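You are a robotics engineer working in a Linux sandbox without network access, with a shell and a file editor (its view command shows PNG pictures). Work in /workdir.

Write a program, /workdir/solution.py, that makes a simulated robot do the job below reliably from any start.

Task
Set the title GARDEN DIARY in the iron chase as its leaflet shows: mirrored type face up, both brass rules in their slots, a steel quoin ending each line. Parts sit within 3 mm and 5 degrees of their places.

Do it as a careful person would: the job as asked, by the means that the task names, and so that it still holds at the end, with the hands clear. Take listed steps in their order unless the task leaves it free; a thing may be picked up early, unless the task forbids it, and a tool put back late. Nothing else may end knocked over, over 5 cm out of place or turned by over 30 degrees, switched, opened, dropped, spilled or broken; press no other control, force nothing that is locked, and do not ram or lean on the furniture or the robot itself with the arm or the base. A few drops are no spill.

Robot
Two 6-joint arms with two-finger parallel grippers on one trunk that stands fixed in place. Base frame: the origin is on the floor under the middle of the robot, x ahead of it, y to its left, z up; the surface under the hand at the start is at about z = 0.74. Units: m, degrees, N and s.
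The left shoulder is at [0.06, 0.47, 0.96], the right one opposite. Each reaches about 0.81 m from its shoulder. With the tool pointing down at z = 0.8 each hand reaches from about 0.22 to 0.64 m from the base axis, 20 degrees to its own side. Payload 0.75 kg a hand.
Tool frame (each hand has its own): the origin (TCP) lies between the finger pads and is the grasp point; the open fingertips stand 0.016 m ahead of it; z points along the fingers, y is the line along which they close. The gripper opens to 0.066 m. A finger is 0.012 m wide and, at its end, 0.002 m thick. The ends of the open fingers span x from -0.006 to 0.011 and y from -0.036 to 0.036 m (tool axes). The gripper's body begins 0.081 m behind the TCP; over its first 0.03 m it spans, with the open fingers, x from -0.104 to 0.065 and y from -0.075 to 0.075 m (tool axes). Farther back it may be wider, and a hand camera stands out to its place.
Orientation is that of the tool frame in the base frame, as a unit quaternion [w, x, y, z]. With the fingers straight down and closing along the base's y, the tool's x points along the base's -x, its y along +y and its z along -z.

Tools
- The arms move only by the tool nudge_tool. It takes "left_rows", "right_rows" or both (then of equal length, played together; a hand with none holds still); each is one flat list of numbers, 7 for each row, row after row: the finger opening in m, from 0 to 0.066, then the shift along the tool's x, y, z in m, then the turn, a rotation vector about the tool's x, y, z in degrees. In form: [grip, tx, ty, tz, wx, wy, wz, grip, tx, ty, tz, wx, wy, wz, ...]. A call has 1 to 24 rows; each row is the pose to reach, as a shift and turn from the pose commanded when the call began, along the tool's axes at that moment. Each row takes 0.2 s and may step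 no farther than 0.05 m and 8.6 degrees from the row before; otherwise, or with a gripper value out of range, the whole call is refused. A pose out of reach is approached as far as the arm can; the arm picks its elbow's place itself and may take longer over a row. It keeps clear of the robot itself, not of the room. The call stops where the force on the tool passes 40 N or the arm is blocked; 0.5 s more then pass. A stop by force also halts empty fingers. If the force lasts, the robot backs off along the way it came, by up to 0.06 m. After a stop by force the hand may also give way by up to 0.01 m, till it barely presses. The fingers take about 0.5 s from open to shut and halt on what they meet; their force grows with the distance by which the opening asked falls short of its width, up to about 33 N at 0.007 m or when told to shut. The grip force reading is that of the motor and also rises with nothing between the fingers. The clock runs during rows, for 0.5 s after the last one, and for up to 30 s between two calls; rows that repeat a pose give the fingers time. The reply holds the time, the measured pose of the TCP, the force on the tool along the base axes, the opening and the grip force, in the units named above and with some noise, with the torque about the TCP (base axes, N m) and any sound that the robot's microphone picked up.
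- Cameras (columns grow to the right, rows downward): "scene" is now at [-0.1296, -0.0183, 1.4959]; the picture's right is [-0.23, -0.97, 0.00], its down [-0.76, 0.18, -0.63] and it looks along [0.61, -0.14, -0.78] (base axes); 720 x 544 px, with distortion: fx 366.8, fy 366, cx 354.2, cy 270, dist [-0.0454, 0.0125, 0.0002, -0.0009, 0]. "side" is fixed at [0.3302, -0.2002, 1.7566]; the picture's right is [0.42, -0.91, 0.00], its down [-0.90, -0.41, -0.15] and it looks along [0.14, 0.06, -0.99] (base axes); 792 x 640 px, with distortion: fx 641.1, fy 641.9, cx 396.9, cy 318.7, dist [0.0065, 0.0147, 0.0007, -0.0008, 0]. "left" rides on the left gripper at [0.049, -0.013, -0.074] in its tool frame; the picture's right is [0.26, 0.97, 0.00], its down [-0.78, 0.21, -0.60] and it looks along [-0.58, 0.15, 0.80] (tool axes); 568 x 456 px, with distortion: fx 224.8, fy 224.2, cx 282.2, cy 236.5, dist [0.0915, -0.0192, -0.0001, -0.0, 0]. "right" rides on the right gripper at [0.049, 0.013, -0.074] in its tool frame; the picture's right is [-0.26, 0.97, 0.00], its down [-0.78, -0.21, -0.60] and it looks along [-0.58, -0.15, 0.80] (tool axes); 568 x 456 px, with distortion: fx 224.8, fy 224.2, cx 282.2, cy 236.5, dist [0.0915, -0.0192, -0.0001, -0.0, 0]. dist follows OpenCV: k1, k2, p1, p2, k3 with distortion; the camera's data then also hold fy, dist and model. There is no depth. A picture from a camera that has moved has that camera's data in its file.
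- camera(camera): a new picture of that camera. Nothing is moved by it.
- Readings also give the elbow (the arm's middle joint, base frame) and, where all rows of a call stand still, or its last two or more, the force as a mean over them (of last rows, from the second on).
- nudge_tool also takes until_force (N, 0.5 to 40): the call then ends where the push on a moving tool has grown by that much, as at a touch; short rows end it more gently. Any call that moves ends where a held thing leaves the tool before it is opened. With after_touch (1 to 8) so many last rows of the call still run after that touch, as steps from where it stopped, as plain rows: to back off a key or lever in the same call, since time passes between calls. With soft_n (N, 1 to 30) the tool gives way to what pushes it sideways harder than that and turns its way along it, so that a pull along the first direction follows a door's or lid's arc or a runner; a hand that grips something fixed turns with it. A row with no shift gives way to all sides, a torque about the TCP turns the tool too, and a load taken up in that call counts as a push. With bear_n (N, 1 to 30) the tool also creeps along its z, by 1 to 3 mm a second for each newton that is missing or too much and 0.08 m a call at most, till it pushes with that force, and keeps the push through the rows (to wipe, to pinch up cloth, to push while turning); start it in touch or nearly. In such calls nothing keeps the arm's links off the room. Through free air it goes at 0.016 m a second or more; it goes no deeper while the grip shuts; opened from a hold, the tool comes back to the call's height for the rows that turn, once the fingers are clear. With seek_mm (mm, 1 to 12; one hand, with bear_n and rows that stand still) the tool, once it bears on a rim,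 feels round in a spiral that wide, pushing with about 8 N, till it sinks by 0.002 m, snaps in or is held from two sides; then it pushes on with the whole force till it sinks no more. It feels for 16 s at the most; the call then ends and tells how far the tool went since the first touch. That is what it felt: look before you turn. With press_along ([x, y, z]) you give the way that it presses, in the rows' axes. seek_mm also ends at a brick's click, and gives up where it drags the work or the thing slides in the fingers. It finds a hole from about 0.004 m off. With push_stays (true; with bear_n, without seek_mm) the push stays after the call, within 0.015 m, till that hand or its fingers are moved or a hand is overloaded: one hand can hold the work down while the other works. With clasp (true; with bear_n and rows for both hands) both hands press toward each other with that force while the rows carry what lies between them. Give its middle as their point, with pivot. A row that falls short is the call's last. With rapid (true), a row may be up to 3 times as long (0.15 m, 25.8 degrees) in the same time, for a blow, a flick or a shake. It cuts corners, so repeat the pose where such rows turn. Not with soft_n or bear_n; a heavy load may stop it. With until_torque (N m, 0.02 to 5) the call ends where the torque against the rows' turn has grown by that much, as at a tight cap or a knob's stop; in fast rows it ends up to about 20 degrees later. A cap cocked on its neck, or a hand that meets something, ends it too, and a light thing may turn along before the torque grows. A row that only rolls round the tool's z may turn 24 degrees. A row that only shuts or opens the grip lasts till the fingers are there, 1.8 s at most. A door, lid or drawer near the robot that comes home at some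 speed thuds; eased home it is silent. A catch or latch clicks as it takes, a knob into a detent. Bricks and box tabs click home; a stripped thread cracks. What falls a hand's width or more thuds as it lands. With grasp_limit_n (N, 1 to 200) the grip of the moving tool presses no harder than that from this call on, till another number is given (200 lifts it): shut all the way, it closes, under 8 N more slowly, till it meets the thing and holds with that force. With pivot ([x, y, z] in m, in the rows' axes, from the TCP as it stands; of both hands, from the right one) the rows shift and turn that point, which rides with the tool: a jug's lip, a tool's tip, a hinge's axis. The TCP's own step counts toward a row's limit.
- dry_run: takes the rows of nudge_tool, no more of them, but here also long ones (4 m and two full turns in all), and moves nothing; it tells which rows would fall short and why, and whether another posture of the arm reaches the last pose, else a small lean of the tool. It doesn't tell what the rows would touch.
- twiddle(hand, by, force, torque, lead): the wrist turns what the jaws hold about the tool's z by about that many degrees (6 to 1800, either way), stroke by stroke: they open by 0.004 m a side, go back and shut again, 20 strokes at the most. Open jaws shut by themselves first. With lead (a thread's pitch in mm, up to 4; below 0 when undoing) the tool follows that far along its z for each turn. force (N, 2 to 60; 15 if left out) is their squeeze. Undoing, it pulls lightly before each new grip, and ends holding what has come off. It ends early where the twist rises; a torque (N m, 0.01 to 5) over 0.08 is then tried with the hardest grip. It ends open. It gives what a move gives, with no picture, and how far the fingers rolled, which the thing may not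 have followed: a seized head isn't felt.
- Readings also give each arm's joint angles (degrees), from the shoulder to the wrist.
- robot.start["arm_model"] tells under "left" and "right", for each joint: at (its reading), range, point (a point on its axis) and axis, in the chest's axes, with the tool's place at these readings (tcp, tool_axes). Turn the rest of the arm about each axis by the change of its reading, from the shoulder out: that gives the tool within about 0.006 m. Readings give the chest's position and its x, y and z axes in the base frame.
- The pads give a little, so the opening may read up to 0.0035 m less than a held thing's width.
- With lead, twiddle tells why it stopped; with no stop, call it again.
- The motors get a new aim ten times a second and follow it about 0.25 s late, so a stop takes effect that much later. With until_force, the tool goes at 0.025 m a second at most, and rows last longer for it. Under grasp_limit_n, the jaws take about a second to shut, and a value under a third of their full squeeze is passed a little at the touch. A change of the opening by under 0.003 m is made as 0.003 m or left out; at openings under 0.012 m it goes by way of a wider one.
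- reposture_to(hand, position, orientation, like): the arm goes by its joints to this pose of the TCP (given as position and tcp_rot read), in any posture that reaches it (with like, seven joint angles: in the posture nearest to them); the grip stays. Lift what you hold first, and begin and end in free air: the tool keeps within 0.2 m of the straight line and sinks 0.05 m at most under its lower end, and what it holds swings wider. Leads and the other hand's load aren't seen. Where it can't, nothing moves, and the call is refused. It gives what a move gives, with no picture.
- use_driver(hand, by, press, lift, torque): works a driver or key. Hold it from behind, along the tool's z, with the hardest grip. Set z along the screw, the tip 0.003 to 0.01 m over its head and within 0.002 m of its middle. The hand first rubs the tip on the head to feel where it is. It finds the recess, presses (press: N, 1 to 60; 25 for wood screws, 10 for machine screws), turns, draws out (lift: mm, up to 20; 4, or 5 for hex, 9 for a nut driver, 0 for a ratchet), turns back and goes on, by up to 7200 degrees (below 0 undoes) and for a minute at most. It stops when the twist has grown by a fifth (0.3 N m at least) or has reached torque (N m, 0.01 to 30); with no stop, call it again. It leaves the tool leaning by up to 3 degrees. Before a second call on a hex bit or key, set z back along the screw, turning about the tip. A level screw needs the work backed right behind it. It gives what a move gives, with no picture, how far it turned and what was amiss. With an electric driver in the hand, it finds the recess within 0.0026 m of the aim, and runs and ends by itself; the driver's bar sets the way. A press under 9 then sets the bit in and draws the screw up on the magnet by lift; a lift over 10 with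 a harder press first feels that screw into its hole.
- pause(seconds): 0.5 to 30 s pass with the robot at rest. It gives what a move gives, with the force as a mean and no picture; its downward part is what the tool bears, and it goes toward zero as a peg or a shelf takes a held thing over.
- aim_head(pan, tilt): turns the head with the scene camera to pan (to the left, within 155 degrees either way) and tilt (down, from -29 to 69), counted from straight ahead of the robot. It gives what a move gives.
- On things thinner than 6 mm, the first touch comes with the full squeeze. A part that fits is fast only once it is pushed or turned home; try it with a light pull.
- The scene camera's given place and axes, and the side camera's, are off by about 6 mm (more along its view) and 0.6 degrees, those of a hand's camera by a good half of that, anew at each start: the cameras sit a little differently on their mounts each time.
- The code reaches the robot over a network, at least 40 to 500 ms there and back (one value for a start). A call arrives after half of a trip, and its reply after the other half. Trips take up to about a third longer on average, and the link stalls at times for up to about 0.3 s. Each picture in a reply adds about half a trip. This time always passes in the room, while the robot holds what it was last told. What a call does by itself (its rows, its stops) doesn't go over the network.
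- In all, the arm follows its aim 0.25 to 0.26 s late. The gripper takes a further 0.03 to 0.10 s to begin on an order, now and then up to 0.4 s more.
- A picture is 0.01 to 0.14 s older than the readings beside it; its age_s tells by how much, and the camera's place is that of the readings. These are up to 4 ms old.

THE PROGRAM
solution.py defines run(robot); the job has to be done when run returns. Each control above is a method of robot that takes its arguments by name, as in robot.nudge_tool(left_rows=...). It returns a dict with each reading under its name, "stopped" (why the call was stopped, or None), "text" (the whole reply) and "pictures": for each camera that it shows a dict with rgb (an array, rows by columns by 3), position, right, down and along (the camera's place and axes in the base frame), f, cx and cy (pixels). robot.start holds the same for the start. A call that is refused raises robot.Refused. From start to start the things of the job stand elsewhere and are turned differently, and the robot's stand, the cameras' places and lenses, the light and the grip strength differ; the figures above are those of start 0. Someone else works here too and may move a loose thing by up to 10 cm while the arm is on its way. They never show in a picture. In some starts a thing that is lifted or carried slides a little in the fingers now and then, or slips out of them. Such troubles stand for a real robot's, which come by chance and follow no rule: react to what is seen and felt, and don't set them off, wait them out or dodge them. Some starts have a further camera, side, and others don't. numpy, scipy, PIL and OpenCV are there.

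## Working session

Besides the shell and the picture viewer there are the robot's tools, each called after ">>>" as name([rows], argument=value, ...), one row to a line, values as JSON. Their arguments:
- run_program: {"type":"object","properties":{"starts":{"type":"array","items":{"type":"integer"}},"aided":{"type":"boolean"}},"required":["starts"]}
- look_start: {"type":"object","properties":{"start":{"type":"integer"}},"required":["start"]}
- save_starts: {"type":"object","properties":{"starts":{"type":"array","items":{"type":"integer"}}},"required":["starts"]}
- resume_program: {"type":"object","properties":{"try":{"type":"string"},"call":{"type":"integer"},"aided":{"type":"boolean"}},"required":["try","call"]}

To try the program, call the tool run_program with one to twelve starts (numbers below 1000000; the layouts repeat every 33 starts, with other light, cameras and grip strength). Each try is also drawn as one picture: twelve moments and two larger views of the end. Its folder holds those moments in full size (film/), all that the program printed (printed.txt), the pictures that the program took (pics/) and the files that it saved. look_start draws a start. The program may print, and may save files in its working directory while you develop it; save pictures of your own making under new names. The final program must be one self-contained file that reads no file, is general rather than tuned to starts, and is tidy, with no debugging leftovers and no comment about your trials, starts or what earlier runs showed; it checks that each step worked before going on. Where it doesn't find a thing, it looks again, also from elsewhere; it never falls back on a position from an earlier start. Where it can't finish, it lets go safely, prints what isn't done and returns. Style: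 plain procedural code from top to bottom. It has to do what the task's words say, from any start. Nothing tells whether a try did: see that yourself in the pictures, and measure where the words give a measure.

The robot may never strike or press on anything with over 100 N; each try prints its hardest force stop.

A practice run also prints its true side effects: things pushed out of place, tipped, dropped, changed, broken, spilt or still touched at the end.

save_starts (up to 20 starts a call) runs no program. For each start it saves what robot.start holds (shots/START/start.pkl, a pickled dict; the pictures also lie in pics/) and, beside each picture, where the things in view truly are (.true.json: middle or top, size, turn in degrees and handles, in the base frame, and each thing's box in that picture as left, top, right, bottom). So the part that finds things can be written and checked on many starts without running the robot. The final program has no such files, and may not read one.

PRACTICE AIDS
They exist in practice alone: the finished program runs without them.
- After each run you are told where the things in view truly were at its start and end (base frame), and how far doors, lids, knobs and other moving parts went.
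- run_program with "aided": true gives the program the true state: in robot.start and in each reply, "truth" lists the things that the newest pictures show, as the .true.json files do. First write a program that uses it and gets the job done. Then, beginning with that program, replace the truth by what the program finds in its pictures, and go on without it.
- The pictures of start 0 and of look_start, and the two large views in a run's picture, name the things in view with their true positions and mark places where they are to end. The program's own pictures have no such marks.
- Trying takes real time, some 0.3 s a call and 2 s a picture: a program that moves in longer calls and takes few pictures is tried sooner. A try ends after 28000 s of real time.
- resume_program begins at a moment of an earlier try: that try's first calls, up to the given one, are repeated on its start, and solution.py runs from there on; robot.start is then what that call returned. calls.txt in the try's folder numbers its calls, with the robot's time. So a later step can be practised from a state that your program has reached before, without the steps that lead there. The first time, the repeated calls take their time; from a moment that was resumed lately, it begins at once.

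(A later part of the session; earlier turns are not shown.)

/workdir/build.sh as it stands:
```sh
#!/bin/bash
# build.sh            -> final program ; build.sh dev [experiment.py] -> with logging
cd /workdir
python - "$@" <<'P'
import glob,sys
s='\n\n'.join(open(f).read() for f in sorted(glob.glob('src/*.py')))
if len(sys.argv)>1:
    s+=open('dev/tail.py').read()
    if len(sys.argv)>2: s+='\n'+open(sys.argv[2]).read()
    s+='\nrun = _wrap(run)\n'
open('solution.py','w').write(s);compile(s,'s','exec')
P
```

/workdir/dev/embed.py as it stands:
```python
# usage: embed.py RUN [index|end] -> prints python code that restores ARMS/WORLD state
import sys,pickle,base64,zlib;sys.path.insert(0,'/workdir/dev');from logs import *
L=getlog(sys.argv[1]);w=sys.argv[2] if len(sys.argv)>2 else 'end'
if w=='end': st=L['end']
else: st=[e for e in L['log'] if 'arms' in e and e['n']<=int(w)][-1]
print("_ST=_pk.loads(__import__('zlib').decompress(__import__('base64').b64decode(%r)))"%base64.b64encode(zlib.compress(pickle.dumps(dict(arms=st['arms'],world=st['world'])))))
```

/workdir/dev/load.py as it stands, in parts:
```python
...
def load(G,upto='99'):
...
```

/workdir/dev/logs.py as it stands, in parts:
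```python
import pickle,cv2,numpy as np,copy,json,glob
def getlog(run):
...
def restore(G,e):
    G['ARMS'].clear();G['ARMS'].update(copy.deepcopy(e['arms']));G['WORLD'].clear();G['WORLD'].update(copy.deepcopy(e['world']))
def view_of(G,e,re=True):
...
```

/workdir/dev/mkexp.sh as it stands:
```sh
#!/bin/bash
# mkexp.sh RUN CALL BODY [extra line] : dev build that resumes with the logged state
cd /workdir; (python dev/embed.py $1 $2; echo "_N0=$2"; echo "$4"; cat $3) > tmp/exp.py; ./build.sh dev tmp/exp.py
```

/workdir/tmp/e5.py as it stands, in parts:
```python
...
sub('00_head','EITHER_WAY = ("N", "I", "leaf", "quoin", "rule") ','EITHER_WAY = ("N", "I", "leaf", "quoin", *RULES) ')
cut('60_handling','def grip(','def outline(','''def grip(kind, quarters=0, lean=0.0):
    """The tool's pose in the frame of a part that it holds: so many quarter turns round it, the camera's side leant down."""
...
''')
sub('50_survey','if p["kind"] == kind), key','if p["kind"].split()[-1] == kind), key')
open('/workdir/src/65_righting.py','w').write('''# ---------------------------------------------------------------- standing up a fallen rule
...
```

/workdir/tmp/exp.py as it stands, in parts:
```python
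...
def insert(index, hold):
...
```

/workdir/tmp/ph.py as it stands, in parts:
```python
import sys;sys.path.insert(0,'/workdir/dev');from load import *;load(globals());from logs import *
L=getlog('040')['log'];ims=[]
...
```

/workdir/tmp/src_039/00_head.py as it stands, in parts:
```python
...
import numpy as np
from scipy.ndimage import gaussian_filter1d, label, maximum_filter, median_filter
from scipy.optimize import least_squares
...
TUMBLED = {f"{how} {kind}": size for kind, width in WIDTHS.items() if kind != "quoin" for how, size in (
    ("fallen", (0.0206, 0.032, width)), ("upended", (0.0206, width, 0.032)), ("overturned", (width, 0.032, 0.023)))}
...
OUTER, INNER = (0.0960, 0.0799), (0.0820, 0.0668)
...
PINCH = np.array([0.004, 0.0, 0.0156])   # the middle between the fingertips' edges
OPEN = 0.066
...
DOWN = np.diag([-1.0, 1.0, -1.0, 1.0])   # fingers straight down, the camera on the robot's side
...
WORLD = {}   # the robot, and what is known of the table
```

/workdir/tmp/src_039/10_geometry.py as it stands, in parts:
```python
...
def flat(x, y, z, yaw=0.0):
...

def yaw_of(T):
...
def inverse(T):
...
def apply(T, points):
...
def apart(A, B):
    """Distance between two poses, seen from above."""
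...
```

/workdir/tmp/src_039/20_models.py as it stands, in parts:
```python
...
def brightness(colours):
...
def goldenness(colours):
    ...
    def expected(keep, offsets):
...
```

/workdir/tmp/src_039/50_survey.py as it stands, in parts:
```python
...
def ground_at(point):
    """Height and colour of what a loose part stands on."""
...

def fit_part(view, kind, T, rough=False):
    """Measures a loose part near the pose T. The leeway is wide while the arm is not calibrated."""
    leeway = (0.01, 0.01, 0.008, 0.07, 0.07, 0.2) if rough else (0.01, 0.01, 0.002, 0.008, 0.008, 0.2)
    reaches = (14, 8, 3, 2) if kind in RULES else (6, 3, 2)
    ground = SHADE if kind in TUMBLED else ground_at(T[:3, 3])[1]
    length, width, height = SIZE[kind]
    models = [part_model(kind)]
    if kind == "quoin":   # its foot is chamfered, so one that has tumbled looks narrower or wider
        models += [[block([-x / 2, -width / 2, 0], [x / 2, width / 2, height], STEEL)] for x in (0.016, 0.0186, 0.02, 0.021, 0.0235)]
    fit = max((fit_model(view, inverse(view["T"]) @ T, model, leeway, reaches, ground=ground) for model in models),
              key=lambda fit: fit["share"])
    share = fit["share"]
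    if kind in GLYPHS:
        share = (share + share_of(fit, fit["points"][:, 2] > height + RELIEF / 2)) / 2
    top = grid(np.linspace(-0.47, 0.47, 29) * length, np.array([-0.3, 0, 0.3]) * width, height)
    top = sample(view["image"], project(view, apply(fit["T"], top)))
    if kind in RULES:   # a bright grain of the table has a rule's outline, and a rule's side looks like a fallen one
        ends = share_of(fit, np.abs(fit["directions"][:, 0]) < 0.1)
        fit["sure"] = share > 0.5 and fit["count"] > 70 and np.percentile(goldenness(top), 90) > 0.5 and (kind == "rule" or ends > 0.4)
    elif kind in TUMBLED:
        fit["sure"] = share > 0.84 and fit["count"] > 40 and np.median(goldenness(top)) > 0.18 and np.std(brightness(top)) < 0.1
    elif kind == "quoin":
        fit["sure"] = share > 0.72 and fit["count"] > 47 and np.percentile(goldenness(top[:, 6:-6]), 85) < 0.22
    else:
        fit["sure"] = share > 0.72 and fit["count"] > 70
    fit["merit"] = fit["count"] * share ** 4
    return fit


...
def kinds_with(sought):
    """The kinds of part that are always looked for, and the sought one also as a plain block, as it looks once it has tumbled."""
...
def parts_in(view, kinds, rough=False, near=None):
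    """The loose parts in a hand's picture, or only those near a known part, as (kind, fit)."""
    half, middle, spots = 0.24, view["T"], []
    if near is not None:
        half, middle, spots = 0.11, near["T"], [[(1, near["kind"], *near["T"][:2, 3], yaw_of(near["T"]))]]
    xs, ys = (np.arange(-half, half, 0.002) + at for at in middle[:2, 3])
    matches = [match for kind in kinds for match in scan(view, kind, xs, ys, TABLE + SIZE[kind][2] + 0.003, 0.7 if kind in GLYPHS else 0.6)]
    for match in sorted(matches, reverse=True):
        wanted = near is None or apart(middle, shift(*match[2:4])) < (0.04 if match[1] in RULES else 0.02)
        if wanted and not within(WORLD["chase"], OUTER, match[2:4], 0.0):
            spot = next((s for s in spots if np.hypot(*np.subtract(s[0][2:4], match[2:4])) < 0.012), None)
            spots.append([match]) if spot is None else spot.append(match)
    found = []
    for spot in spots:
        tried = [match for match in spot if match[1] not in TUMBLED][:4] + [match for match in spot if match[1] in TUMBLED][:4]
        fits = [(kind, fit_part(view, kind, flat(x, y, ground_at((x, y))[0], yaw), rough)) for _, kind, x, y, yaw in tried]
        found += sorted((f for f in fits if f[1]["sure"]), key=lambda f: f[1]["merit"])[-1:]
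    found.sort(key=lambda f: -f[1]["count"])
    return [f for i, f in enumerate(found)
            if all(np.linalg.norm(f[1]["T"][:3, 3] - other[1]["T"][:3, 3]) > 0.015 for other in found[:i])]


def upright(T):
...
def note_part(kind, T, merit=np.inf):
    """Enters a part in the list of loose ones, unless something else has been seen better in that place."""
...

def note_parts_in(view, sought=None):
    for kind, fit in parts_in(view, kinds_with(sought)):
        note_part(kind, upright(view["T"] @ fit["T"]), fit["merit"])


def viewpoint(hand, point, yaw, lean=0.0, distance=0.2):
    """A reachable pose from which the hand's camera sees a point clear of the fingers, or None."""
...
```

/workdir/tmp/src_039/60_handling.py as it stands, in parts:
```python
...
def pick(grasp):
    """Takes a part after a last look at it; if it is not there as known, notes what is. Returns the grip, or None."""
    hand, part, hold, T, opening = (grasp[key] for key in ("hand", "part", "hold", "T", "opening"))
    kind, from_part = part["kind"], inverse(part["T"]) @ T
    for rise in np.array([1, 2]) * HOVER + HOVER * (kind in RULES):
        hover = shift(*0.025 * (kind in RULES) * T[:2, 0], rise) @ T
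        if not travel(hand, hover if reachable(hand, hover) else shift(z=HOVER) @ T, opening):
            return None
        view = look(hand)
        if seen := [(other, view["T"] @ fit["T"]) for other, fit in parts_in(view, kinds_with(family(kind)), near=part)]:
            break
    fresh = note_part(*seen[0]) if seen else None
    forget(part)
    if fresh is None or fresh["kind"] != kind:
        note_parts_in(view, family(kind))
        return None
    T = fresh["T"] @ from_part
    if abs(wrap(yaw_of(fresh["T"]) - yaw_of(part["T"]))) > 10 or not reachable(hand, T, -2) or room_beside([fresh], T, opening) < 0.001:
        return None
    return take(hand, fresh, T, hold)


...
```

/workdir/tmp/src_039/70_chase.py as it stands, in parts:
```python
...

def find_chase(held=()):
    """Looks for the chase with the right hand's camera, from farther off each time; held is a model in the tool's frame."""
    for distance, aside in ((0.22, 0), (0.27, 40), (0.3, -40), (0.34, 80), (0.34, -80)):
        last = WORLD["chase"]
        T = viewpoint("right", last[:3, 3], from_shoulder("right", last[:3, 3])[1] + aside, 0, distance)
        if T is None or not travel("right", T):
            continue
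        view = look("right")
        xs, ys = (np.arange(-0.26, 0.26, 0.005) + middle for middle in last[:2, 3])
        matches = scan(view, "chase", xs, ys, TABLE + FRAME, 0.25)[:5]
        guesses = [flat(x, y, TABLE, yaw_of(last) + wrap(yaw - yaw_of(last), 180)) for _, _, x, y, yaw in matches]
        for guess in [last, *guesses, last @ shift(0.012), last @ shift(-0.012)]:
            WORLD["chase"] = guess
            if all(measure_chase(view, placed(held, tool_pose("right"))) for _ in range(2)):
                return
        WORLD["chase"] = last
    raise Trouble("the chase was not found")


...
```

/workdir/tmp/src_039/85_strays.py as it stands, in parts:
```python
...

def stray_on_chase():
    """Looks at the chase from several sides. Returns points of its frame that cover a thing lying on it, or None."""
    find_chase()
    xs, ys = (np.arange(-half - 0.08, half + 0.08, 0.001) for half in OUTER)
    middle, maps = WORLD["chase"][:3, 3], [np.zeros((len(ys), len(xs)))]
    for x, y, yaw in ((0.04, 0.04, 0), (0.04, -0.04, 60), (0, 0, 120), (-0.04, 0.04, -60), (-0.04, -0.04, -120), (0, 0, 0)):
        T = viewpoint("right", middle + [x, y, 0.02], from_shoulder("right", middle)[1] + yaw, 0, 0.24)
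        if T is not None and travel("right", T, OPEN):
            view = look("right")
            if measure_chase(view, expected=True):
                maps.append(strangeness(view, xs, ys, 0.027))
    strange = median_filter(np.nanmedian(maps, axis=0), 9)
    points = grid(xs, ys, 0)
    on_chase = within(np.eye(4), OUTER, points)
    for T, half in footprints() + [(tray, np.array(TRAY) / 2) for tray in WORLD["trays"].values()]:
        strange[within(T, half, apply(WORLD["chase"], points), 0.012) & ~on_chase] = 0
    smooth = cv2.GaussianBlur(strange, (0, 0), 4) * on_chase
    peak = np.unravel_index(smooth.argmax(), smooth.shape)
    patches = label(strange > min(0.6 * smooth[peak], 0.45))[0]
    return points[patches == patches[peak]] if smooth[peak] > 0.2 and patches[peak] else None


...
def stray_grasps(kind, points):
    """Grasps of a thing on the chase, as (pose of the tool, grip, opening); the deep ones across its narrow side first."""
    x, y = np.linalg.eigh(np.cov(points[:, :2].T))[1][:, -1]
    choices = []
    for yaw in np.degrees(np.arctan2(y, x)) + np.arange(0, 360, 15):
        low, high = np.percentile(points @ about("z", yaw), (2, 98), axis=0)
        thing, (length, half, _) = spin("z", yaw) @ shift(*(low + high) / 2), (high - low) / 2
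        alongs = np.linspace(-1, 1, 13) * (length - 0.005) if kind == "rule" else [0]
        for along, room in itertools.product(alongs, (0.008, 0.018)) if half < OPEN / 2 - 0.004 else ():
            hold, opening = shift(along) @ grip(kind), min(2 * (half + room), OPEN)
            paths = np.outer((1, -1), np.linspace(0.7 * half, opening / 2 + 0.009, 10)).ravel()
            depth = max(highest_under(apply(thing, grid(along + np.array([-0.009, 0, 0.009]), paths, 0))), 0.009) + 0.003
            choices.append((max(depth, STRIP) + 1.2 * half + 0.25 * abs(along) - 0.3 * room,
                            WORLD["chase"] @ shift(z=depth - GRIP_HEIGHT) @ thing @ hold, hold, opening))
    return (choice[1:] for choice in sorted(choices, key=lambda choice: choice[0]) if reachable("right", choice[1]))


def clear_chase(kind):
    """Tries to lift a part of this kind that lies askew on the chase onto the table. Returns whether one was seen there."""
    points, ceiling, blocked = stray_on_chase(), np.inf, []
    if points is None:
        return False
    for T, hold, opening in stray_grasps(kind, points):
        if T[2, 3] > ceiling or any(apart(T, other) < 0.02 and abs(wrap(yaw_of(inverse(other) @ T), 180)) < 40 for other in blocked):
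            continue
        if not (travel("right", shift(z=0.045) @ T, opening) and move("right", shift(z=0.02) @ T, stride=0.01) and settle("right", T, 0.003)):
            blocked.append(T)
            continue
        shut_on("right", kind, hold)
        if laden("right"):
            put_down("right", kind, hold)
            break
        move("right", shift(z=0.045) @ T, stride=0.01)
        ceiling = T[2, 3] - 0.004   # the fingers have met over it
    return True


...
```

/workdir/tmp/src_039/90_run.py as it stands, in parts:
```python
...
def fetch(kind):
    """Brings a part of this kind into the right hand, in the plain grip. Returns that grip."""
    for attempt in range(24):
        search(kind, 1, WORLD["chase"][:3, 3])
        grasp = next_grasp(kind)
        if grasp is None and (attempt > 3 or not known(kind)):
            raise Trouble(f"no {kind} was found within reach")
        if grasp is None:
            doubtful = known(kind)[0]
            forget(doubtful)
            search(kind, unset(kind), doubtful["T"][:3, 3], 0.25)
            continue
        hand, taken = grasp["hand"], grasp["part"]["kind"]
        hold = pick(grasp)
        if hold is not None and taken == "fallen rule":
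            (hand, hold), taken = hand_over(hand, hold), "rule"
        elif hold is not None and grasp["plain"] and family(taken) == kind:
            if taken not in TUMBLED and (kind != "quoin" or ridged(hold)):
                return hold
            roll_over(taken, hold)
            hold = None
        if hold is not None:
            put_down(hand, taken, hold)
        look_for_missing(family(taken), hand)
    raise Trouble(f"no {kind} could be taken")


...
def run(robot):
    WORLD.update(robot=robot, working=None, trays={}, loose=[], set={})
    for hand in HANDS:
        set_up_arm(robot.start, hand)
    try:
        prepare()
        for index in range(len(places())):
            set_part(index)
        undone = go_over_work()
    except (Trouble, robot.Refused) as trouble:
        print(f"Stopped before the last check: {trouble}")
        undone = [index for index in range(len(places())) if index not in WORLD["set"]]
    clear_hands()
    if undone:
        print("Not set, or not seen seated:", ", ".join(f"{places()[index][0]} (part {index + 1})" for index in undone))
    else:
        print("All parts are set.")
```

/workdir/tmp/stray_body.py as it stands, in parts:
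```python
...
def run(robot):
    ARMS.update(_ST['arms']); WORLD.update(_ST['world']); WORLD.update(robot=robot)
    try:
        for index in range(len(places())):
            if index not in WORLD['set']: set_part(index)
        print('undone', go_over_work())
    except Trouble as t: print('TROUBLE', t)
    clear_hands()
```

View /workdir/tmp/a.png

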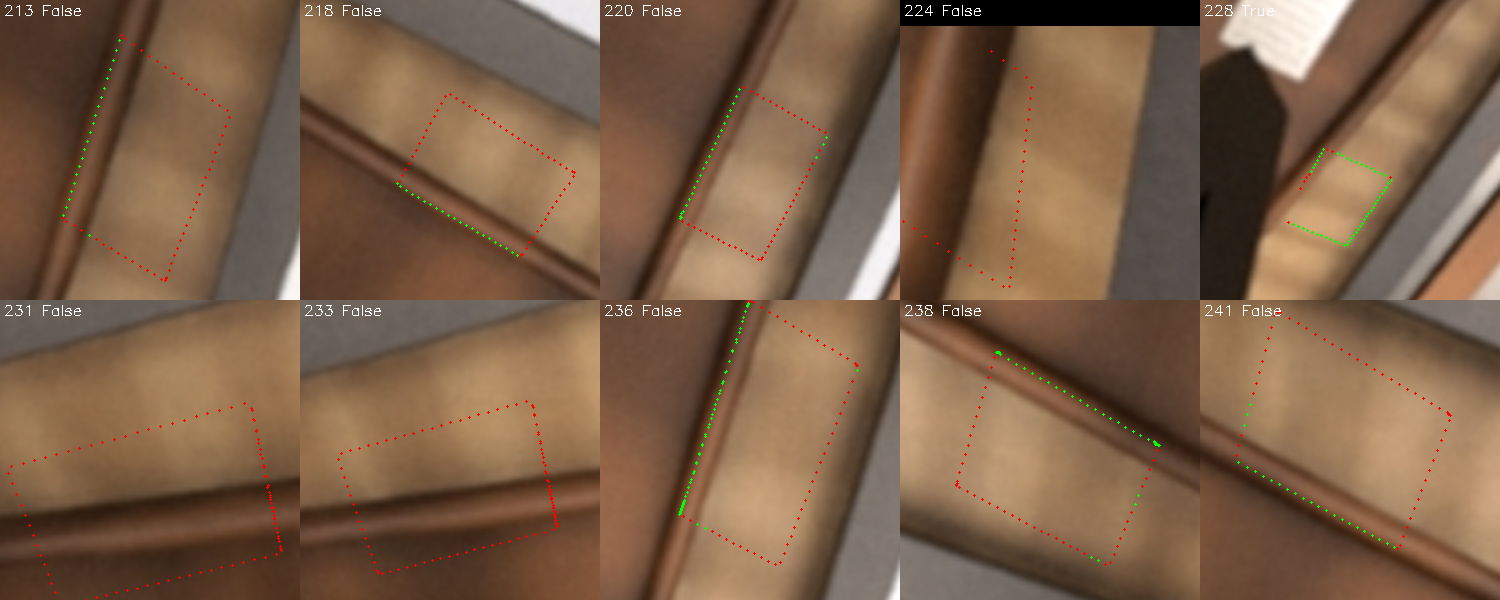

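```bash
cd /workdir && export OPENBLAS_NUM_THREADS=1 && python dev/tr.py 040 614 642 f | grep -v "< search\|> search" | head -90; python dev/tr.py 040 676 700 f | grep -v "< search\|> search" | head -60
```

```text
614 VIEW right
    fit D 0.10 25 [-0.9 -0.9 -0.5 -0.  -0.   1.4]
    fit 21x23 1.00 61 [-1.3 -0.7 -0.9  0.4  0.1 -0. ]
    fit 23x32 0.70 53 [-0.7 -2.8 -2.6  0.  -0.1 -0. ]
    fit 21x32 0.49 36 [ 0.4 -2.4 -1.1  0.1  0.  -0.2]
    fit 21x23 0.97 38 [ 1.8  0.8 -0.4  0.1  0.2 -6.1]
    fit 21x32 0.73 27 [ 2.1  0.6 -0.   0.   0.   0.5]
    fit 23x32 0.73 27 [ 3.2  0.8 -0.   0.   0.   0.5]
    fit leaf 0.11 14 [-0.1  1.6 -0.3 -0.  -0.  -9.8]
    fit I 0.34 45 [-1.7  0.  -1.3 -0.  -0.1  3.6]
    fit 21x23 1.00 61 [-1.7 -0.4 -0.9  0.3  0.1  7.5]
    fit 23x32 0.70 53 [-1.2 -4.2 -2.6  0.  -0.1 -0. ]
    fit 21x32 0.31 23 [-0.1 -1.3  1.4 -0.  -0.  -2.7]
    fit leaf 0.20 24 [ 3.6 -2.2 -0.4 -0.   0.  -3.7]
    fit I 0.19 32 [ 0.6  0.8 -0.3 -0.   0.1 -3.3]
    fit I 0.19 31 [ 0.2 -0.3 -0.8 -0.1  0.1 -2.6]
    fit leaf 0.10 12 [ 3.3  1.2  0.3 -0.   0.   0.9]
    fit I 0.18 29 [ 1.   1.6 -0.3 -0.   0.  -3.1]
    fit I 0.17 28 [ 0.8 -0.8 -0.2 -0.   0.  -3.1]
    fit Y 0.16 34 [ 0.6  0.5  0.3  0.   0.  -0.2]
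    fit 21x32 0.93 37 [ -3.1 -11.9   0.5   0.2  -0.   -0.4]
614 < pick None
614 > pick right upended D(336.0,-163.4,739.1|90.0 ln0.4) ln0 plain
616 VIEW right
    fit 21x23 0.39 24 [-1.3 -0.6 -0.1 -0.1 -0.  -4. ]
    fit leaf 0.13 20 [ 0.7  0.1 -0.1  0.  -0.  -3.2]
618 VIEW right
    fit 21x23 0.65 41 [-0.  -0.4 -0.7  0.  -0.1  0.1]
    fit leaf 0.14 21 [ 0.3 -1.  -0.2 -0.  -0.  -8.2]
    fit leaf 0.18 23 [-0.4 -0.4 -0.4 -0.   0.1 -5.8]
    fit leaf 0.14 21 [ 1.1 -0.5  1.1  0.  -0.1  1.6]
    fit I 0.22 37 [ 2.4  1.1 -0.1  0.   0.   5. ]
    fit I 0.24 40 [ 0.2  0.   0.3 -0.   0.   6. ]
    fit I 0.26 44 [-0.5 -1.8 -0.6  0.  -0.   0.9]
    fit leaf 0.19 28 [ 0.5  0.1  0.3 -0.   0.  -6.5]
    fit leaf 0.18 21 [ 2.3  2.2 -0.3  0.   0.1 -1.2]
    fit leaf 0.36 31 [ 0.5  0.4  0.1 -0.  -0.   8. ]
618 < pick None
620 VIEW right
    fit 22x32 0.97 68 [-2.9  3.   1.8 -0.1 -0.3  0.3]
    fit 16x32 0.63 39 [ 2.   1.7  0.3 -0.1 -0.  -1.7]
    fit 19x32 0.65 43 [ 0.4  2.   0.6 -0.1 -0.  -1.9]
    fit 20x32 0.69 47 [-3.6  2.6  1.3 -0.2 -0.2  1. ]
    fit 21x32 0.89 62 [-3.5  3.2  2.  -0.1 -0.3  1.2]
    fit 24x32 0.96 69 [-1.2  1.4  0.  -0.2  0.2 -0.3]
    fit D 0.91 185 [-0.6  0.9 -2.3 -0.3 -0.1 -2.8]
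    fit I 0.83 114 [ 2.4 -0.7  0.1  0.   0.1 -4.4]
    fit I 0.35 61 [-0.6  1.9  0.1  0.  -0.  -2.9]
    fit I 0.08 13 [ 1.3  0.2 -0.2 -0.   0.   5.6]
    fit I 0.10 17 [ 1.6  0.4 -0.1  0.   0.   4.8]
    fit Y 0.15 32 [-1.7 -1.1 -0.4 -0.  -0.  -4.6]
    fit I 0.20 33 [ 2.2  1.4  0.   0.  -0.  -4. ]
    fit I 0.20 33 [ 1.9 -3.5 -0.  -0.  -0.  -3.7]
    fit leaf 0.16 21 [-2.2  2.2 -0.  -0.   0.  -4.3]
    fit I 0.33 57 [-1.1 -2.8  0.1  0.  -0.  -4.1]
    fit Y 0.28 62 [-0.3 -0.4  0.2 -0.  -0.   3.1]
    fit leaf 0.16 27 [ 0.7  2.   0.1 -0.   0.  -4.8]
    fit I 0.13 20 [ 1.5  2.1  0.2  0.   0.  -0.8]
    fit I 0.25 35 [-1.7  5.3 -0.2 -0.   0.1 -3.4]
    fit I 0.24 35 [ 2.2  0.6  0.1  0.  -0.  -3.4]
    fit Y 0.15 19 [-2.4 -0.4  0.3 -0.   0.  -2.5]
    fit Y 0.24 36 [-0.6  1.6  0.9 -0.  -0.1  4.8]
    fit I 0.29 49 [-0.4  1.8 -0.1  0.  -0.  -3.4]
    fit Y 0.24 53 [-0.9  3.   0.3  0.  -0.   1.8]
    fit I 0.22 38 [ 1.8 -2.4  0.5  0.1  0.  -3.8]
    fit I 0.20 34 [ 2.2 -1.2 -0.2 -0.  -0.  -3.4]
    fit Y 0.16 33 [-1.3 -1.6 -0.3  0.  -0.1  7.8]
    fit Y 0.22 51 [-0.5  0.6  0.3  0.   0.   2.7]
    fit I 0.29 51 [ 1.9 -3.   0.   0.   0.   5.7]
    fit I 0.10 17 [ 1.2  3.8 -0.1  0.   0.  -0.8]
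    fit I 0.20 33 [ 3.4  2.2 -0.1  0.   0.   2.1]
    fit I 0.19 32 [-2.7 -8.5 -0.1  0.  -0.   2.3]
    fit I 0.17 29 [ 2.3 -0.2 -0.1 -0.   0.   4.2]
    fit I 0.17 29 [ 1.8  6.5  0.  -0.  -0.1  5.6]
    fit I 0.19 29 [-0.7 -0.2  0.4  0.  -0.   2.3]
    fit I 0.19 32 [ 2.9  5.3 -0.1  0.  -0.1 -4. ]
    fit 21x32 0.57 40 [-1.6  0.3 -0.5  0.  -0.1  0.1]
    fit 23x32 0.49 35 [-1.7  1.6 -0.3  0.  -0.   1.1]
    fit 21x23 0.47 27 [-2.3 -1.9 -0.1 -0.   0.  -0.1]
    fit 21x23 0.41 24 [-2.1 -2.4  0.9 -0.   0.1 -7.5]
    fit I 0.33 59 [ 1.  -2.3  0.2  0.   0.  -3.6]
    fit I 0.41 70 [ 1.6 -1.6 -0.3 -0.1  0.1  5.8]
    fit I 0.21 32 [ 2.7 -0.  -0.   0.   0.   4. ]
    fit A 0.12 24 [-1.8  0.6  0.1  0.  -0.  10.9]
    fit I 0.26 29 [ 0.1 -5.6  0.2 -0.   0.  -2.2]
    fit I 0.34 59 [-0.   1.4  1.  -0.  -0.   5.7]
    fit 21x32 0.41 29 [ 0.8 -2.3 -0.3  0.   0.   4. ]
    fit 21x23 0.47 27 [ 3.2 -0.8 -0.1  0.   0.   4.1]
    fit I 0.21 32 [ 2.5  1.7 -0.1  0.  -0.  -3.3]
    fit A 0.08 19 [-2.6  2.1 -0.1  0.  -0.   4. ]
676 < put_down overturned D(335.8,-164.8,740.0|-0.2 ln0.0)
676 < roll_over None
676 > pick right overturned D(335.8,-164.8,740.0|-0.2 ln0.0) ln0 plain
678 VIEW right
    fit 23x32 0.68 54 [ 1.2 -0.5 -3.1  0.1  0.   0.1]
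    fit 21x32 0.83 67 [ 0.9 -0.6  1.2 -0.2 -0.1 -0.4]
    fit 23x32 0.42 34 [-0.  -0.4  1.8 -0.1  0.  -0.2]
    fit 21x23 0.77 51 [ 2.2  0.  -6.6 -0.   0.3 -0.1]
    fit A 0.19 46 [-2.   0.3 -0.   0.   0.  -2.4]
    fit leaf 0.09 12 [ 0.8  2.6 -0.   0.   0.  -2.2]
680 VIEW right
    fit 23x32 0.72 71 [ 1.5 -0.6 -4.6 -0.2  0.  -0.6]
    fit 21x32 0.84 81 [-0.9 -0.5  0.8 -0.1 -0.1 -7.9]
    fit 23x32 0.72 71 [ 1.5 -0.6 -4.6 -0.2  0.  -0.8]
    fit 21x23 0.73 65 [ 1.6  0.1 -3.7  0.1  0.2 -1.8]
    fit I 0.24 37 [ 0.4 -0.1 -0.5 -0.   0.  -0.6]
    fit I 0.37 56 [ 0.2 -0.2  1.8  0.  -0.1  0.2]
    fit A 0.18 44 [-0.8 -0.1 -1.8  0.   0.  -2.8]
    fit I 0.24 40 [ 1.2  0.8 -0.3 -0.   0.2 -3.6]
    fit I 0.23 39 [ 1.3 -0.3 -0.  -0.   0.2 -3.7]
    fit leaf 0.22 28 [-3.7  1.7  0.3 -0.  -0.   2.1]
    fit N 0.93 163 [ 0.4  0.4 -1.5 -0.  -0.1 -5.6]
    fit Y 0.40 50 [ 1.1  4.2 -2.7 -0.1  0.4 13.9]
    fit I 0.33 39 [ 1.2  2.  -0.9  0.1 -0.   1.3]
    fit I 0.23 39 [ 1.5  1.3  0.7  0.1  0.  -3.5]
    fit I 0.20 34 [ 1.3 -0.   0.3  0.   0.1 -3.5]
    fit I 0.19 32 [-1.2  1.3 -0.4 -0.   0.1  2.5]
    fit I 0.20 32 [ 1.8 -0.8 -0.4  0.  -0.   2.3]
    fit I 0.20 34 [ 1.   1.2  0.1  0.   0.  -3.4]
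    fit I 0.21 37 [ 1.2  0.4  0.5  0.1  0.1 -3.1]
    fit I 0.21 36 [ 1.5  0.9  0.5  0.   0.1 -3.5]
    fit leaf 0.26 32 [-3.4  5.9 -0.1 -0.  -0.   5.2]
    fit I 0.20 33 [-0.9 -0.2 -0.4 -0.   0.1  2.4]
    fit I 0.24 37 [-2.  -0.6 -0.7  0.   0.1  1.7]
    fit A 0.18 44 [-1.7  0.1 -1.7  0.  -0.  -2.8]
    fit I 0.37 57 [-0.7 -0.3  2.1  0.1 -0.1  0.1]
    fit leaf 0.14 18 [-0.6 -0.6 -0.6 -0.   0.  -2.3]
    fit I 0.26 40 [ 0.3 -0.7 -0.3 -0.  -0.  -0.3]
    fit A 0.08 14 [-0.7  2.4 -0.1 -0.   0.   7.1]
    fit Y 0.15 22 [-0.3  1.8  0.5 -0.  -0.   0.1]
    fit leaf 0.23 29 [  4.5   2.7  -0.3   0.1   0.  -10.1]
    fit 21x32 0.84 81 [ 0.  -0.6  0.8 -0.1 -0.1 -0.5]
    fit 21x23 0.73 65 [ 0.5  0.2 -3.7  0.1  0.1 -1.8]
    fit 23x32 0.74 73 [ 0.9 -0.4 -4.5 -0.1  0.  -1.2]
    fit 21x23 0.65 22 [ 1.3  3.2 -0.2  0.   0.  -6.6]
    fit 21x32 0.70 26 [ 2.4 -5.3  0.4 -0.   0.   0.8]
    fit 23x32 0.85 28 [ 1.6  2.6 -0.1  0.   0.   0.1]
    fit 22x32 0.73 27 [-0.7 -3.9 -0.2  0.   0.  -1. ]
    fit 16x32 0.71 25 [ 2.2 -3.9 -0.2  0.   0.  -1. ]
    fit 19x32 0.73 27 [ 0.9 -3.9 -0.2  0.   0.  -1. ]
    fit 20x32 0.73 27 [ 0.3 -3.9 -0.2  0.   0.  -1. ]
    fit 21x32 0.74 28 [-0.2 -3.9 -0.2  0.   0.  -1.1]
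    fit 24x32 0.73 27 [-1.5 -3.9 -0.1  0.   0.  -1. ]
    fit 21x23 0.00 0 [0. 0. 0. 0. 0. 0.]
680 < pick None
680 > pick right fallen D(334.9,-165.5,740.8|-0.4 ln0.1) ln0 plain
682 VIEW right
    fit 21x32 0.79 59 [ 0.1  0.1  1.   0.1 -0.1  0.1]
    fit 21x32 0.79 59 [ 0.1  0.1  1.   0.1 -0.1 -0.3]
    fit 23x32 0.43 34 [-1.5  0.2  1.  -0.   0.  -0.3]Exception ignored on flushing sys.stdout:
BrokenPipeError: [Errno 32] Broken pipe
```

```bash
cd /workdir && export OPENBLAS_NUM_THREADS=1 && cat > tmp/sm.py <<'E'
# recompute stray maps for logged cases
import sys;sys.path.insert(0,'/workdir/dev');from load import *;load(globals());from logs import *
rows=[];_label=label;_gb=median_filter
for r,skip in [(a.split(':')[0],[int(x) for x in a.split(':')[1:]]) for a in sys.argv[1:]]:
  L=getlog(r)['log'];cur=None
  for e in L:
    if e['k']=='in' and e['name']=='stray_on_chase' and (not skip or e['n'] in skip): cur=dict(n=e['n'],views=[],go=False)
    if cur is None: continue
    if e['k']=='out' and e['name']=='find_chase': cur['go']=True
    if e['k']=='view' and cur['go']: cur['views'].append(e)
    if e['k']=='out' and e['name']=='stray_on_chase':
        restore(globals(),cur['views'][0]);it=iter(cur['views']*2);find_chase=lambda:None;travel=lambda *a:True
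        look=lambda c:view_of(globals(),next(it));keep={}
        def median_filter(a,n): keep['s']=_gb(a,n);return keep['s']
        P=stray_on_chase();s=keep['s'];im=np.repeat(np.clip(s*300,0,255).astype(np.uint8)[...,None],3,2).copy()
        if P is not None:
            M=np.zeros(s.shape,np.uint8);M[np.round((P[:,1]+OUTER[1]+.08)*1000).astype(int),np.round((P[:,0]+OUTER[0]+.08)*1000).astype(int)]=1
            cv2.drawContours(im,cv2.findContours(M,cv2.RETR_EXTERNAL,cv2.CHAIN_APPROX_NONE)[0],-1,(0,255,0),1)
        im=im[50:270,26:326].copy();cv2.putText(im,'%s %d %.2f'%(r,cur['n'],cv2.GaussianBlur(s,(0,0),4)[80:240,80:272].max()),(3,15),0,.5,(0,255,255),1);rows.append(im);cur=None
while len(rows)%5: rows.append(rows[0]*0)
cv2.imwrite('tmp/a.png',np.vstack([np.hstack(rows[k:k+5]) for k in range(0,len(rows),5)]))
E
time python tmp/sm.py 036 037:389:506:586:670:779 039 040 2>&1 | tail -5
```

```text
real	1m39.945s
user	1m39.050s
sys	0m1.060s
```

View /workdir/tmp/a.png

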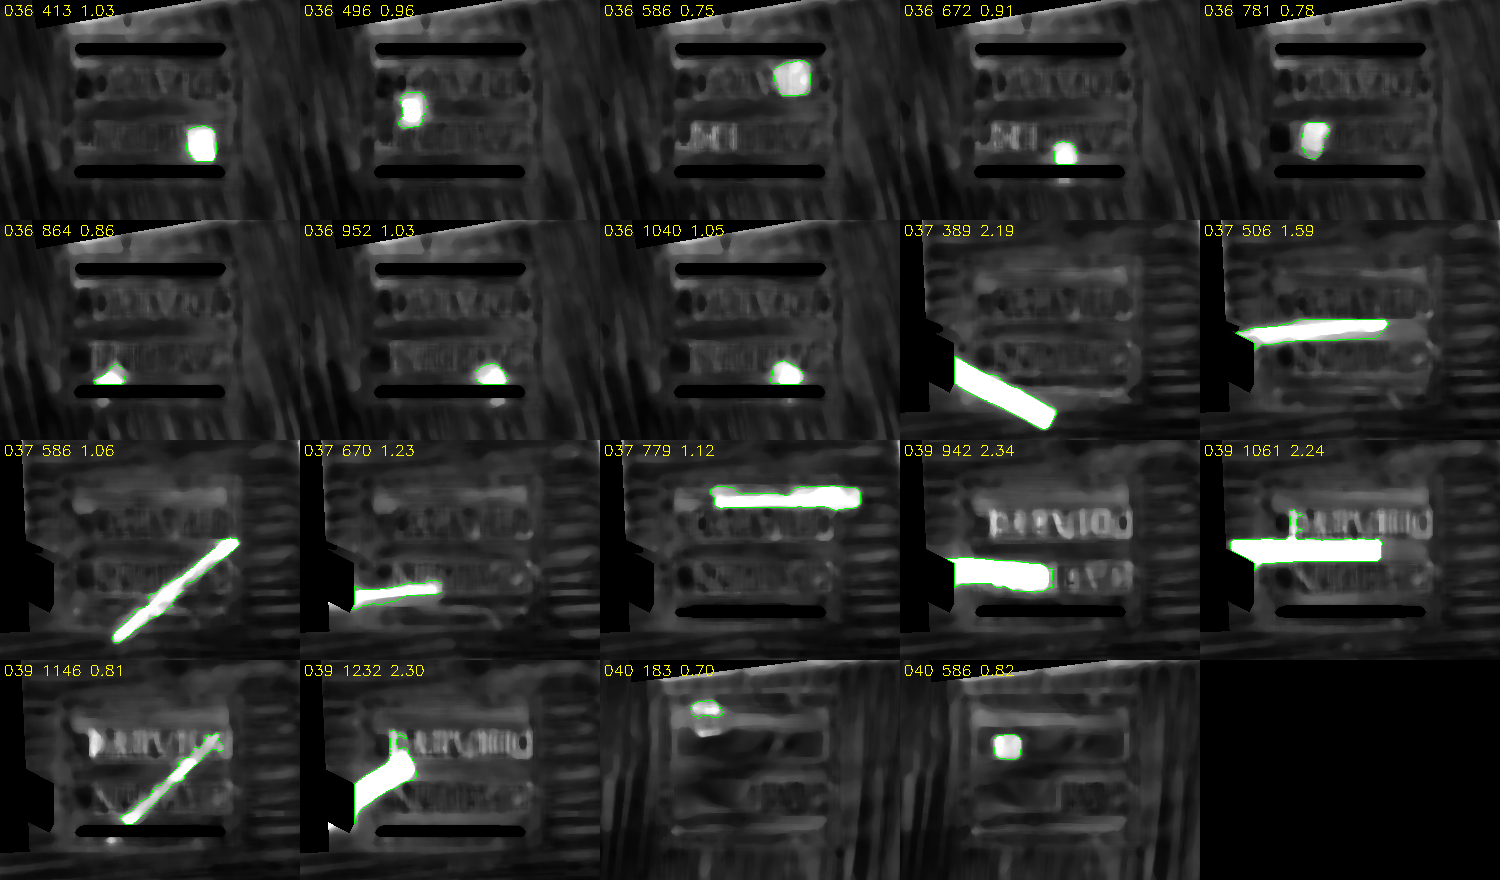

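```bash
cd /workdir && export OPENBLAS_NUM_THREADS=1 && python - <<'E'
import sys;sys.path.insert(0,'dev');from edit import *
sub('00_head','import gaussian_filter1d, label,','import binary_closing, gaussian_filter1d, label,')
sub('85_strays','''    patches = label(strange > min(0.6 * smooth[peak], 0.45))[0]
    return points[patches == patches[peak]] if smooth[peak] > 0.2 and patches[peak] else None''',
'''    patches = label(binary_closing(strange > min(0.65 * smooth[peak], 0.55), np.ones((15, 15))))[0]
    return points[patches == patches[peak]] if smooth[peak] > 0.35 and patches[peak] else None''')
sub('85_strays','min(2 * (half + room), OPEN)','min(2 * (max(half, 0.015 * (kind != "rule")) + room), OPEN)')
sub('50_survey','''def fit_part(view, kind, T, rough=False):
    """Measures a loose part near the pose T. The leeway is wide while the arm is not calibrated."""''',
'''def fit_part(view, kind, T, rough=False, expected=False):
    """Measures a loose part near the pose T. The leeway is wide while the arm is not calibrated.

    A plain wooden block shows faintly on the table, so less of it has to agree where it is expected."""''')
sub('50_survey','''        fit["sure"] = share > 0.84 and fit["count"] > 40 and np.median(goldenness(top)) > 0.18 and np.std(brightness(top)) < 0.1''',
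'''        plain = np.median(goldenness(top)) > 0.18 and np.std(brightness(top)) < 0.1
        fit["sure"] = plain and share > (0.64 if expected else 0.84) and fit["count"] > 40''')
sub('50_survey','''        fits = [(kind, fit_part(view, kind, flat(x, y, ground_at((x, y))[0], yaw), rough)) for _, kind, x, y, yaw in tried]''',
'''        fits = [(kind, fit_part(view, kind, flat(x, y, ground_at((x, y))[0], yaw), rough, near is not None and near["kind"] in TUMBLED))
                for _, kind, x, y, yaw in tried]''')
sub('50_survey','''def note_parts_in(view, sought=None):
    for kind, fit in parts_in(view, kinds_with(sought)):
        note_part(kind, upright(view["T"] @ fit["T"]), fit["merit"])''',
'''def note_parts_in(view, sought=None):
    """Notes the parts in a picture, but no plain block where close looks have twice shown none: the table's grain can mimic one."""
    for kind, fit in parts_in(view, kinds_with(sought)):
        T = upright(view["T"] @ fit["T"])
        if kind not in TUMBLED or sum(p["kind"] == kind and apart(p["T"], T) < 0.01 for p in WORLD["missed"]) < 2:
            note_part(kind, T, fit["merit"])''')
sub('60_handling','''    fresh = note_part(*seen[0]) if seen else None
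''','''    else:
        WORLD["missed"].append(part)
    fresh = note_part(*seen[0]) if seen else None
''')
sub('90_run','loose=[], set={})','loose=[], missed=[], set={})')
sub('90_run','for attempt in range(24):','for attempt in range(30):')
E
sed -i "s/WORLD.update(robot=robot)/WORLD.update(robot=robot); WORLD.setdefault('missed', [])/" tmp/stray_body.py
sed -i "s/G\['WORLD'\].update(copy.deepcopy(e\['world'\]))/G['WORLD'].update(copy.deepcopy(e['world']));G['WORLD'].setdefault('missed',[])/" dev/logs.py
python tmp/sm.py 036:672:864:952 037:389:779 039 040 2>&1 | tail -5;  python - <<'E'
import sys;sys.path.insert(0,'/workdir/dev');from load import *;load(globals());from logs import *
L=getlog('035_start279')['log'];V=[e for e in L if e['k']=='view' and e['n'] in (413,417,433,456,462)]
restore(globals(),V[0]);it=iter(V+V)
find_chase=lambda:None;travel=lambda *a:True
def look(c): return view_of(globals(),next(it))
_gb=median_filter;keep={}
def median_filter(a,n): keep['s']=_gb(a,n);return keep['s']
P=stray_on_chase();print(len(P),P.mean(0)*1000,cv2.GaussianBlur(keep['s'],(0,0),4)[80:240,80:272].max())
E
```

```text
5244 [75.55 22.04  0.  ] 0.4630957725172095
```

View /workdir/tmp/a.png

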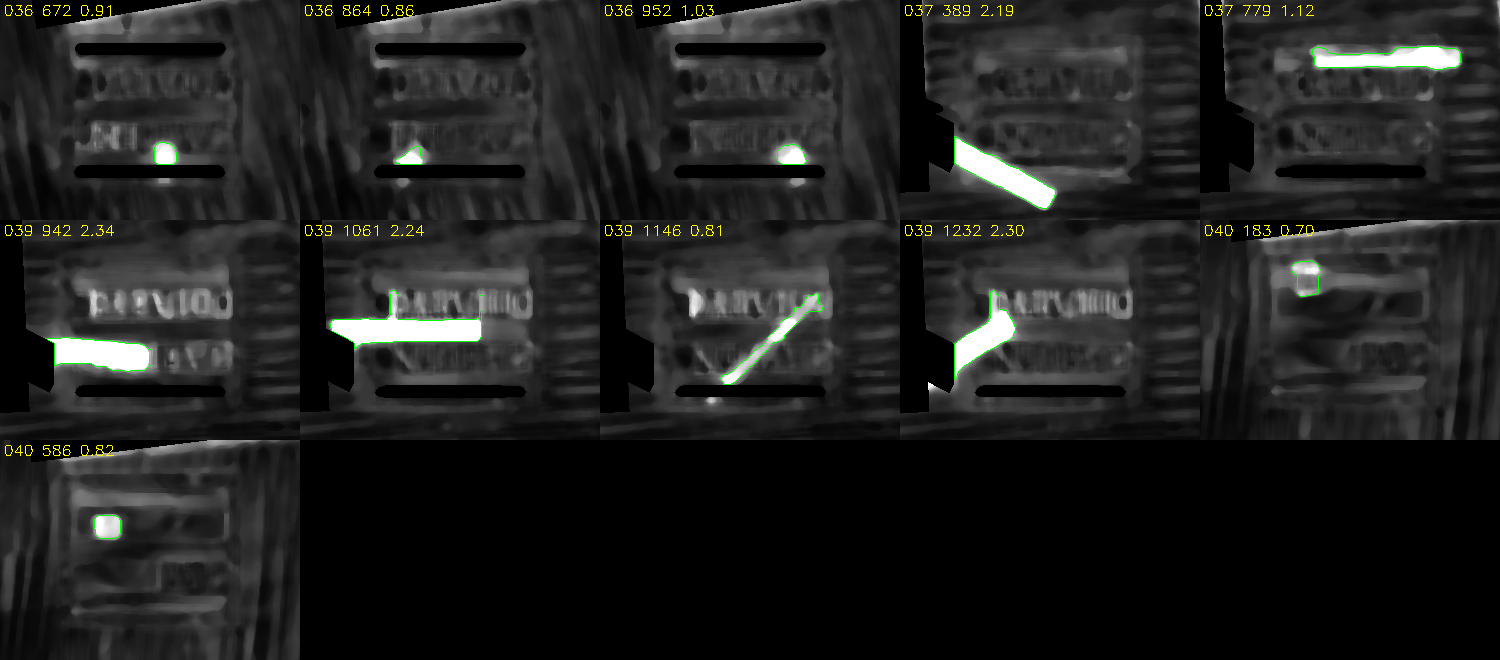

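```bash
cd /workdir && export OPENBLAS_NUM_THREADS=1 && python - <<'E'
import sys;sys.path.insert(0,'dev');from edit import *
sub('00_head','import binary_closing, gaussian_filter1d,','import binary_closing, binary_opening, gaussian_filter1d,')
sub('85_strays','''    patches = label(binary_closing(strange > min(0.65 * smooth[peak], 0.55), np.ones((15, 15))))[0]
''','''    close_by = np.linalg.norm(points - points[peak], axis=2) < (0.15 if kind == "rule" else 0.028)
    patches = binary_closing(close_by & (strange > min(0.7 * smooth[peak], 0.55)), np.ones((15, 15)))
    patches = label(binary_opening(patches, np.ones((5, 5))))[0]
''')
sub('85_strays','''def stray_on_chase():
    """Looks at the chase from several sides. Returns points of its frame that cover a thing lying on it, or None."""''','''def stray_on_chase(kind):
    """Looks at the chase from several sides. Returns points of its frame that cover a part lying on it, or None."""''')
sub('85_strays','stray_on_chase(), np.inf','stray_on_chase(kind), np.inf')
E
sed -i "s/P=stray_on_chase()/P=stray_on_chase('rule' if r in ('037','038','039') else 'quoin')/" tmp/sm.py; python tmp/sm.py 036:496:586:864 037:389:586:670:779 039 040 2>&1 | tail -5;  python - <<'E'
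import sys;sys.path.insert(0,'/workdir/dev');from load import *;load(globals());from logs import *
L=getlog('035_start279')['log'];V=[e for e in L if e['k']=='view' and e['n'] in (413,417,433,456,462)]
restore(globals(),V[0]);it=iter(V+V)
find_chase=lambda:None;travel=lambda *a:True
def look(c): return view_of(globals(),next(it))
P=stray_on_chase('quoin');print(len(P),P.mean(0)*1000)
for T,h,o in list(stray_grasps('quoin',P))[:4]: T=inverse(WORLD['chase'])@T;print(apply(T,PINCH)*1000,yaw_of(T@DOWN),o)
E
```

```text
1040 [26.68  3.14  0.  ]
[27.03  4.07 29.6 ] 90.68842591477194 0.066
[27.03  4.07 29.6 ] -89.3115740852281 0.066
[27.04  3.58 32.  ] -104.31157408522807 0.066
[27.04  3.58 32.  ] 75.68842591477193 0.066
```

View /workdir/tmp/a.png

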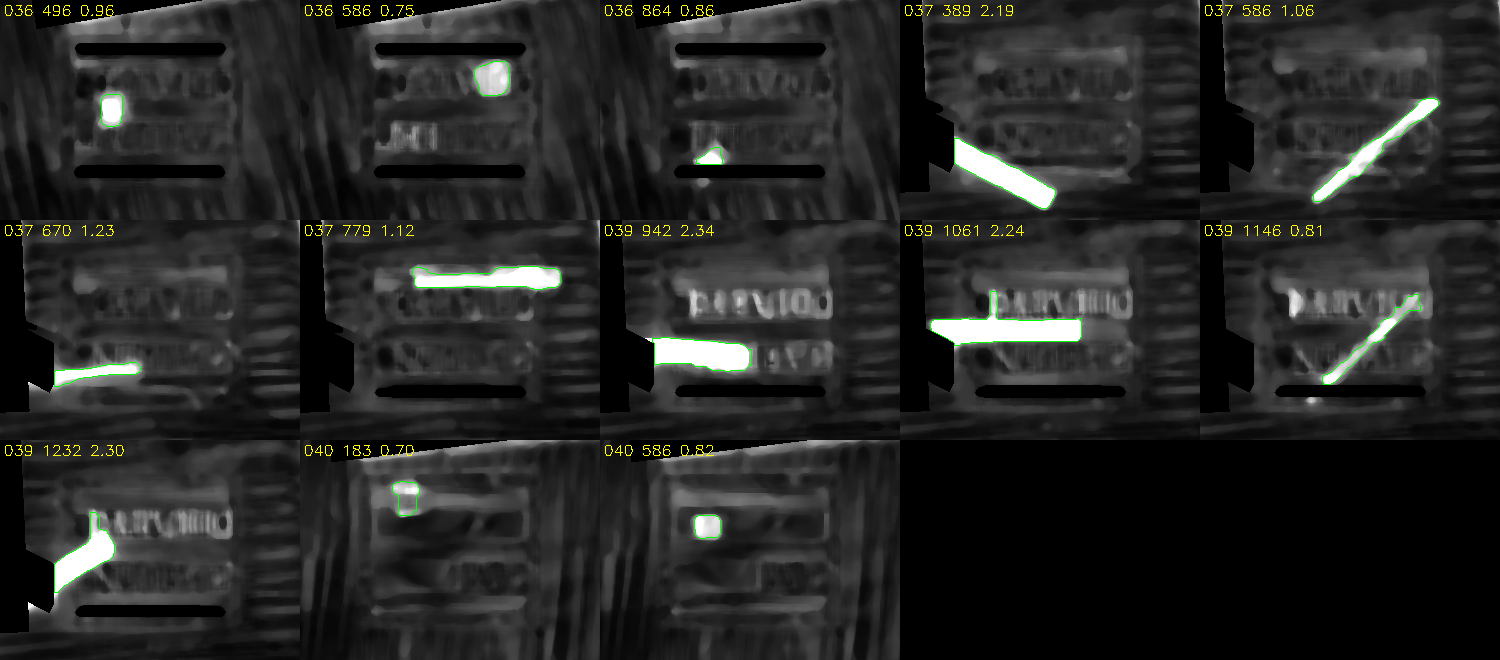

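```bash
cd /workdir && export OPENBLAS_NUM_THREADS=1 && dev/mkexp.sh 035_start264 124 tmp/stray_body.py '_DROPS={3:1,4:1,6:1,8:1,9:1,11:1,12:1};_SEED=4'
```

```text
(no output)
```

>>> resume_program(try="035_start264", call=124)

```text
start 264: the program ran to its end; ended at 3617 s after 1343 calls; force stops 0; side effects: none; picture: runs/041_start264/film.png
truly, at the start (base frame, m): iron chase middle [0.527, -0.156, 0.748], turned -9.0 degrees; letter g type middle [0.528, 0.063, 0.756], turned -98.0 degrees; letter a type middle [0.437, -0.343, 0.756], turned -110.0 degrees; letter r type middle [0.592, 0.005, 0.756], turned -100.0 degrees; letter d type middle [0.49, -0.412, 0.756], turned -98.0 degrees; letter e type middle [0.463, 0.121, 0.756], turned -90.0 degrees; letter n type middle [0.358, -0.379, 0.756], turned -105.0 degrees; leaf ornament middle [0.345, -0.432, 0.756], turned -110.0 degrees; letter d type middle [0.456, 0.014, 0.756], turned -94.0 degrees; letter i type middle [0.503, -0.36, 0.756], turned -100.0 degrees; letter a type middle [0.531, 0.117, 0.756], turned -92.0 degrees; letter r type middle [0.411, -0.448, 0.756], turned -106.0 degrees; letter y type middle [0.46, 0.068, 0.756], turned -94.0 degrees; leaf ornament middle [0.424, -0.396, 0.756], turned -106.0 degrees; brass rule middle [0.42, -0.502, 0.756], turned -14.0 degrees; steel quoin middle [0.524, 0.009, 0.755], turned -98.0 degrees
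truly, at the end (base frame, m): iron chase middle [0.458, -0.203, 0.748], turned -8.0 degrees; letter g type middle [0.531, -0.185, 0.758], turned -8.0 degrees; letter a type middle [0.505, -0.181, 0.758], turned -8.0 degrees; letter r type middle [0.446, -0.228, 0.758], turned -8.0 degrees; letter d type middle [0.46, -0.175, 0.758], turned -8.0 degrees; letter e type middle [0.44, -0.172, 0.758], turned -8.0 degrees; letter n type middle [0.415, -0.169, 0.758], turned -8.0 degrees; leaf ornament middle [0.527, -0.24, 0.758], turned -8.0 degrees; letter d type middle [0.507, -0.237, 0.758], turned -8.0 degrees; letter i type middle [0.489, -0.234, 0.758], turned -8.0 degrees; letter a type middle [0.469, -0.232, 0.758], turned -8.0 degrees; letter r type middle [0.481, -0.178, 0.758], turned -8.0 degrees; letter y type middle [0.422, -0.225, 0.758], turned -8.0 degrees; leaf ornament middle [0.403, -0.223, 0.758], turned 172.0 degrees; brass rule middle [0.466, -0.141, 0.758], turned -8.0 degrees; steel quoin middle [0.384, -0.22, 0.757], turned -8.0 degrees
DROP 130 3 D -40 -52 -10
DROP 296 4 E -52 -56 -10
DROP 583 6 leaf 63 39 27
DROP 698 8 I -42 5 -22
DROP 847 9 A -49 -51 -29
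DROP 1073 11 Y 64 43 31
DROP 1165 12 leaf 45 -40 -19
undone []
calls 1467 pics 467 real 2261 cpu 620
```

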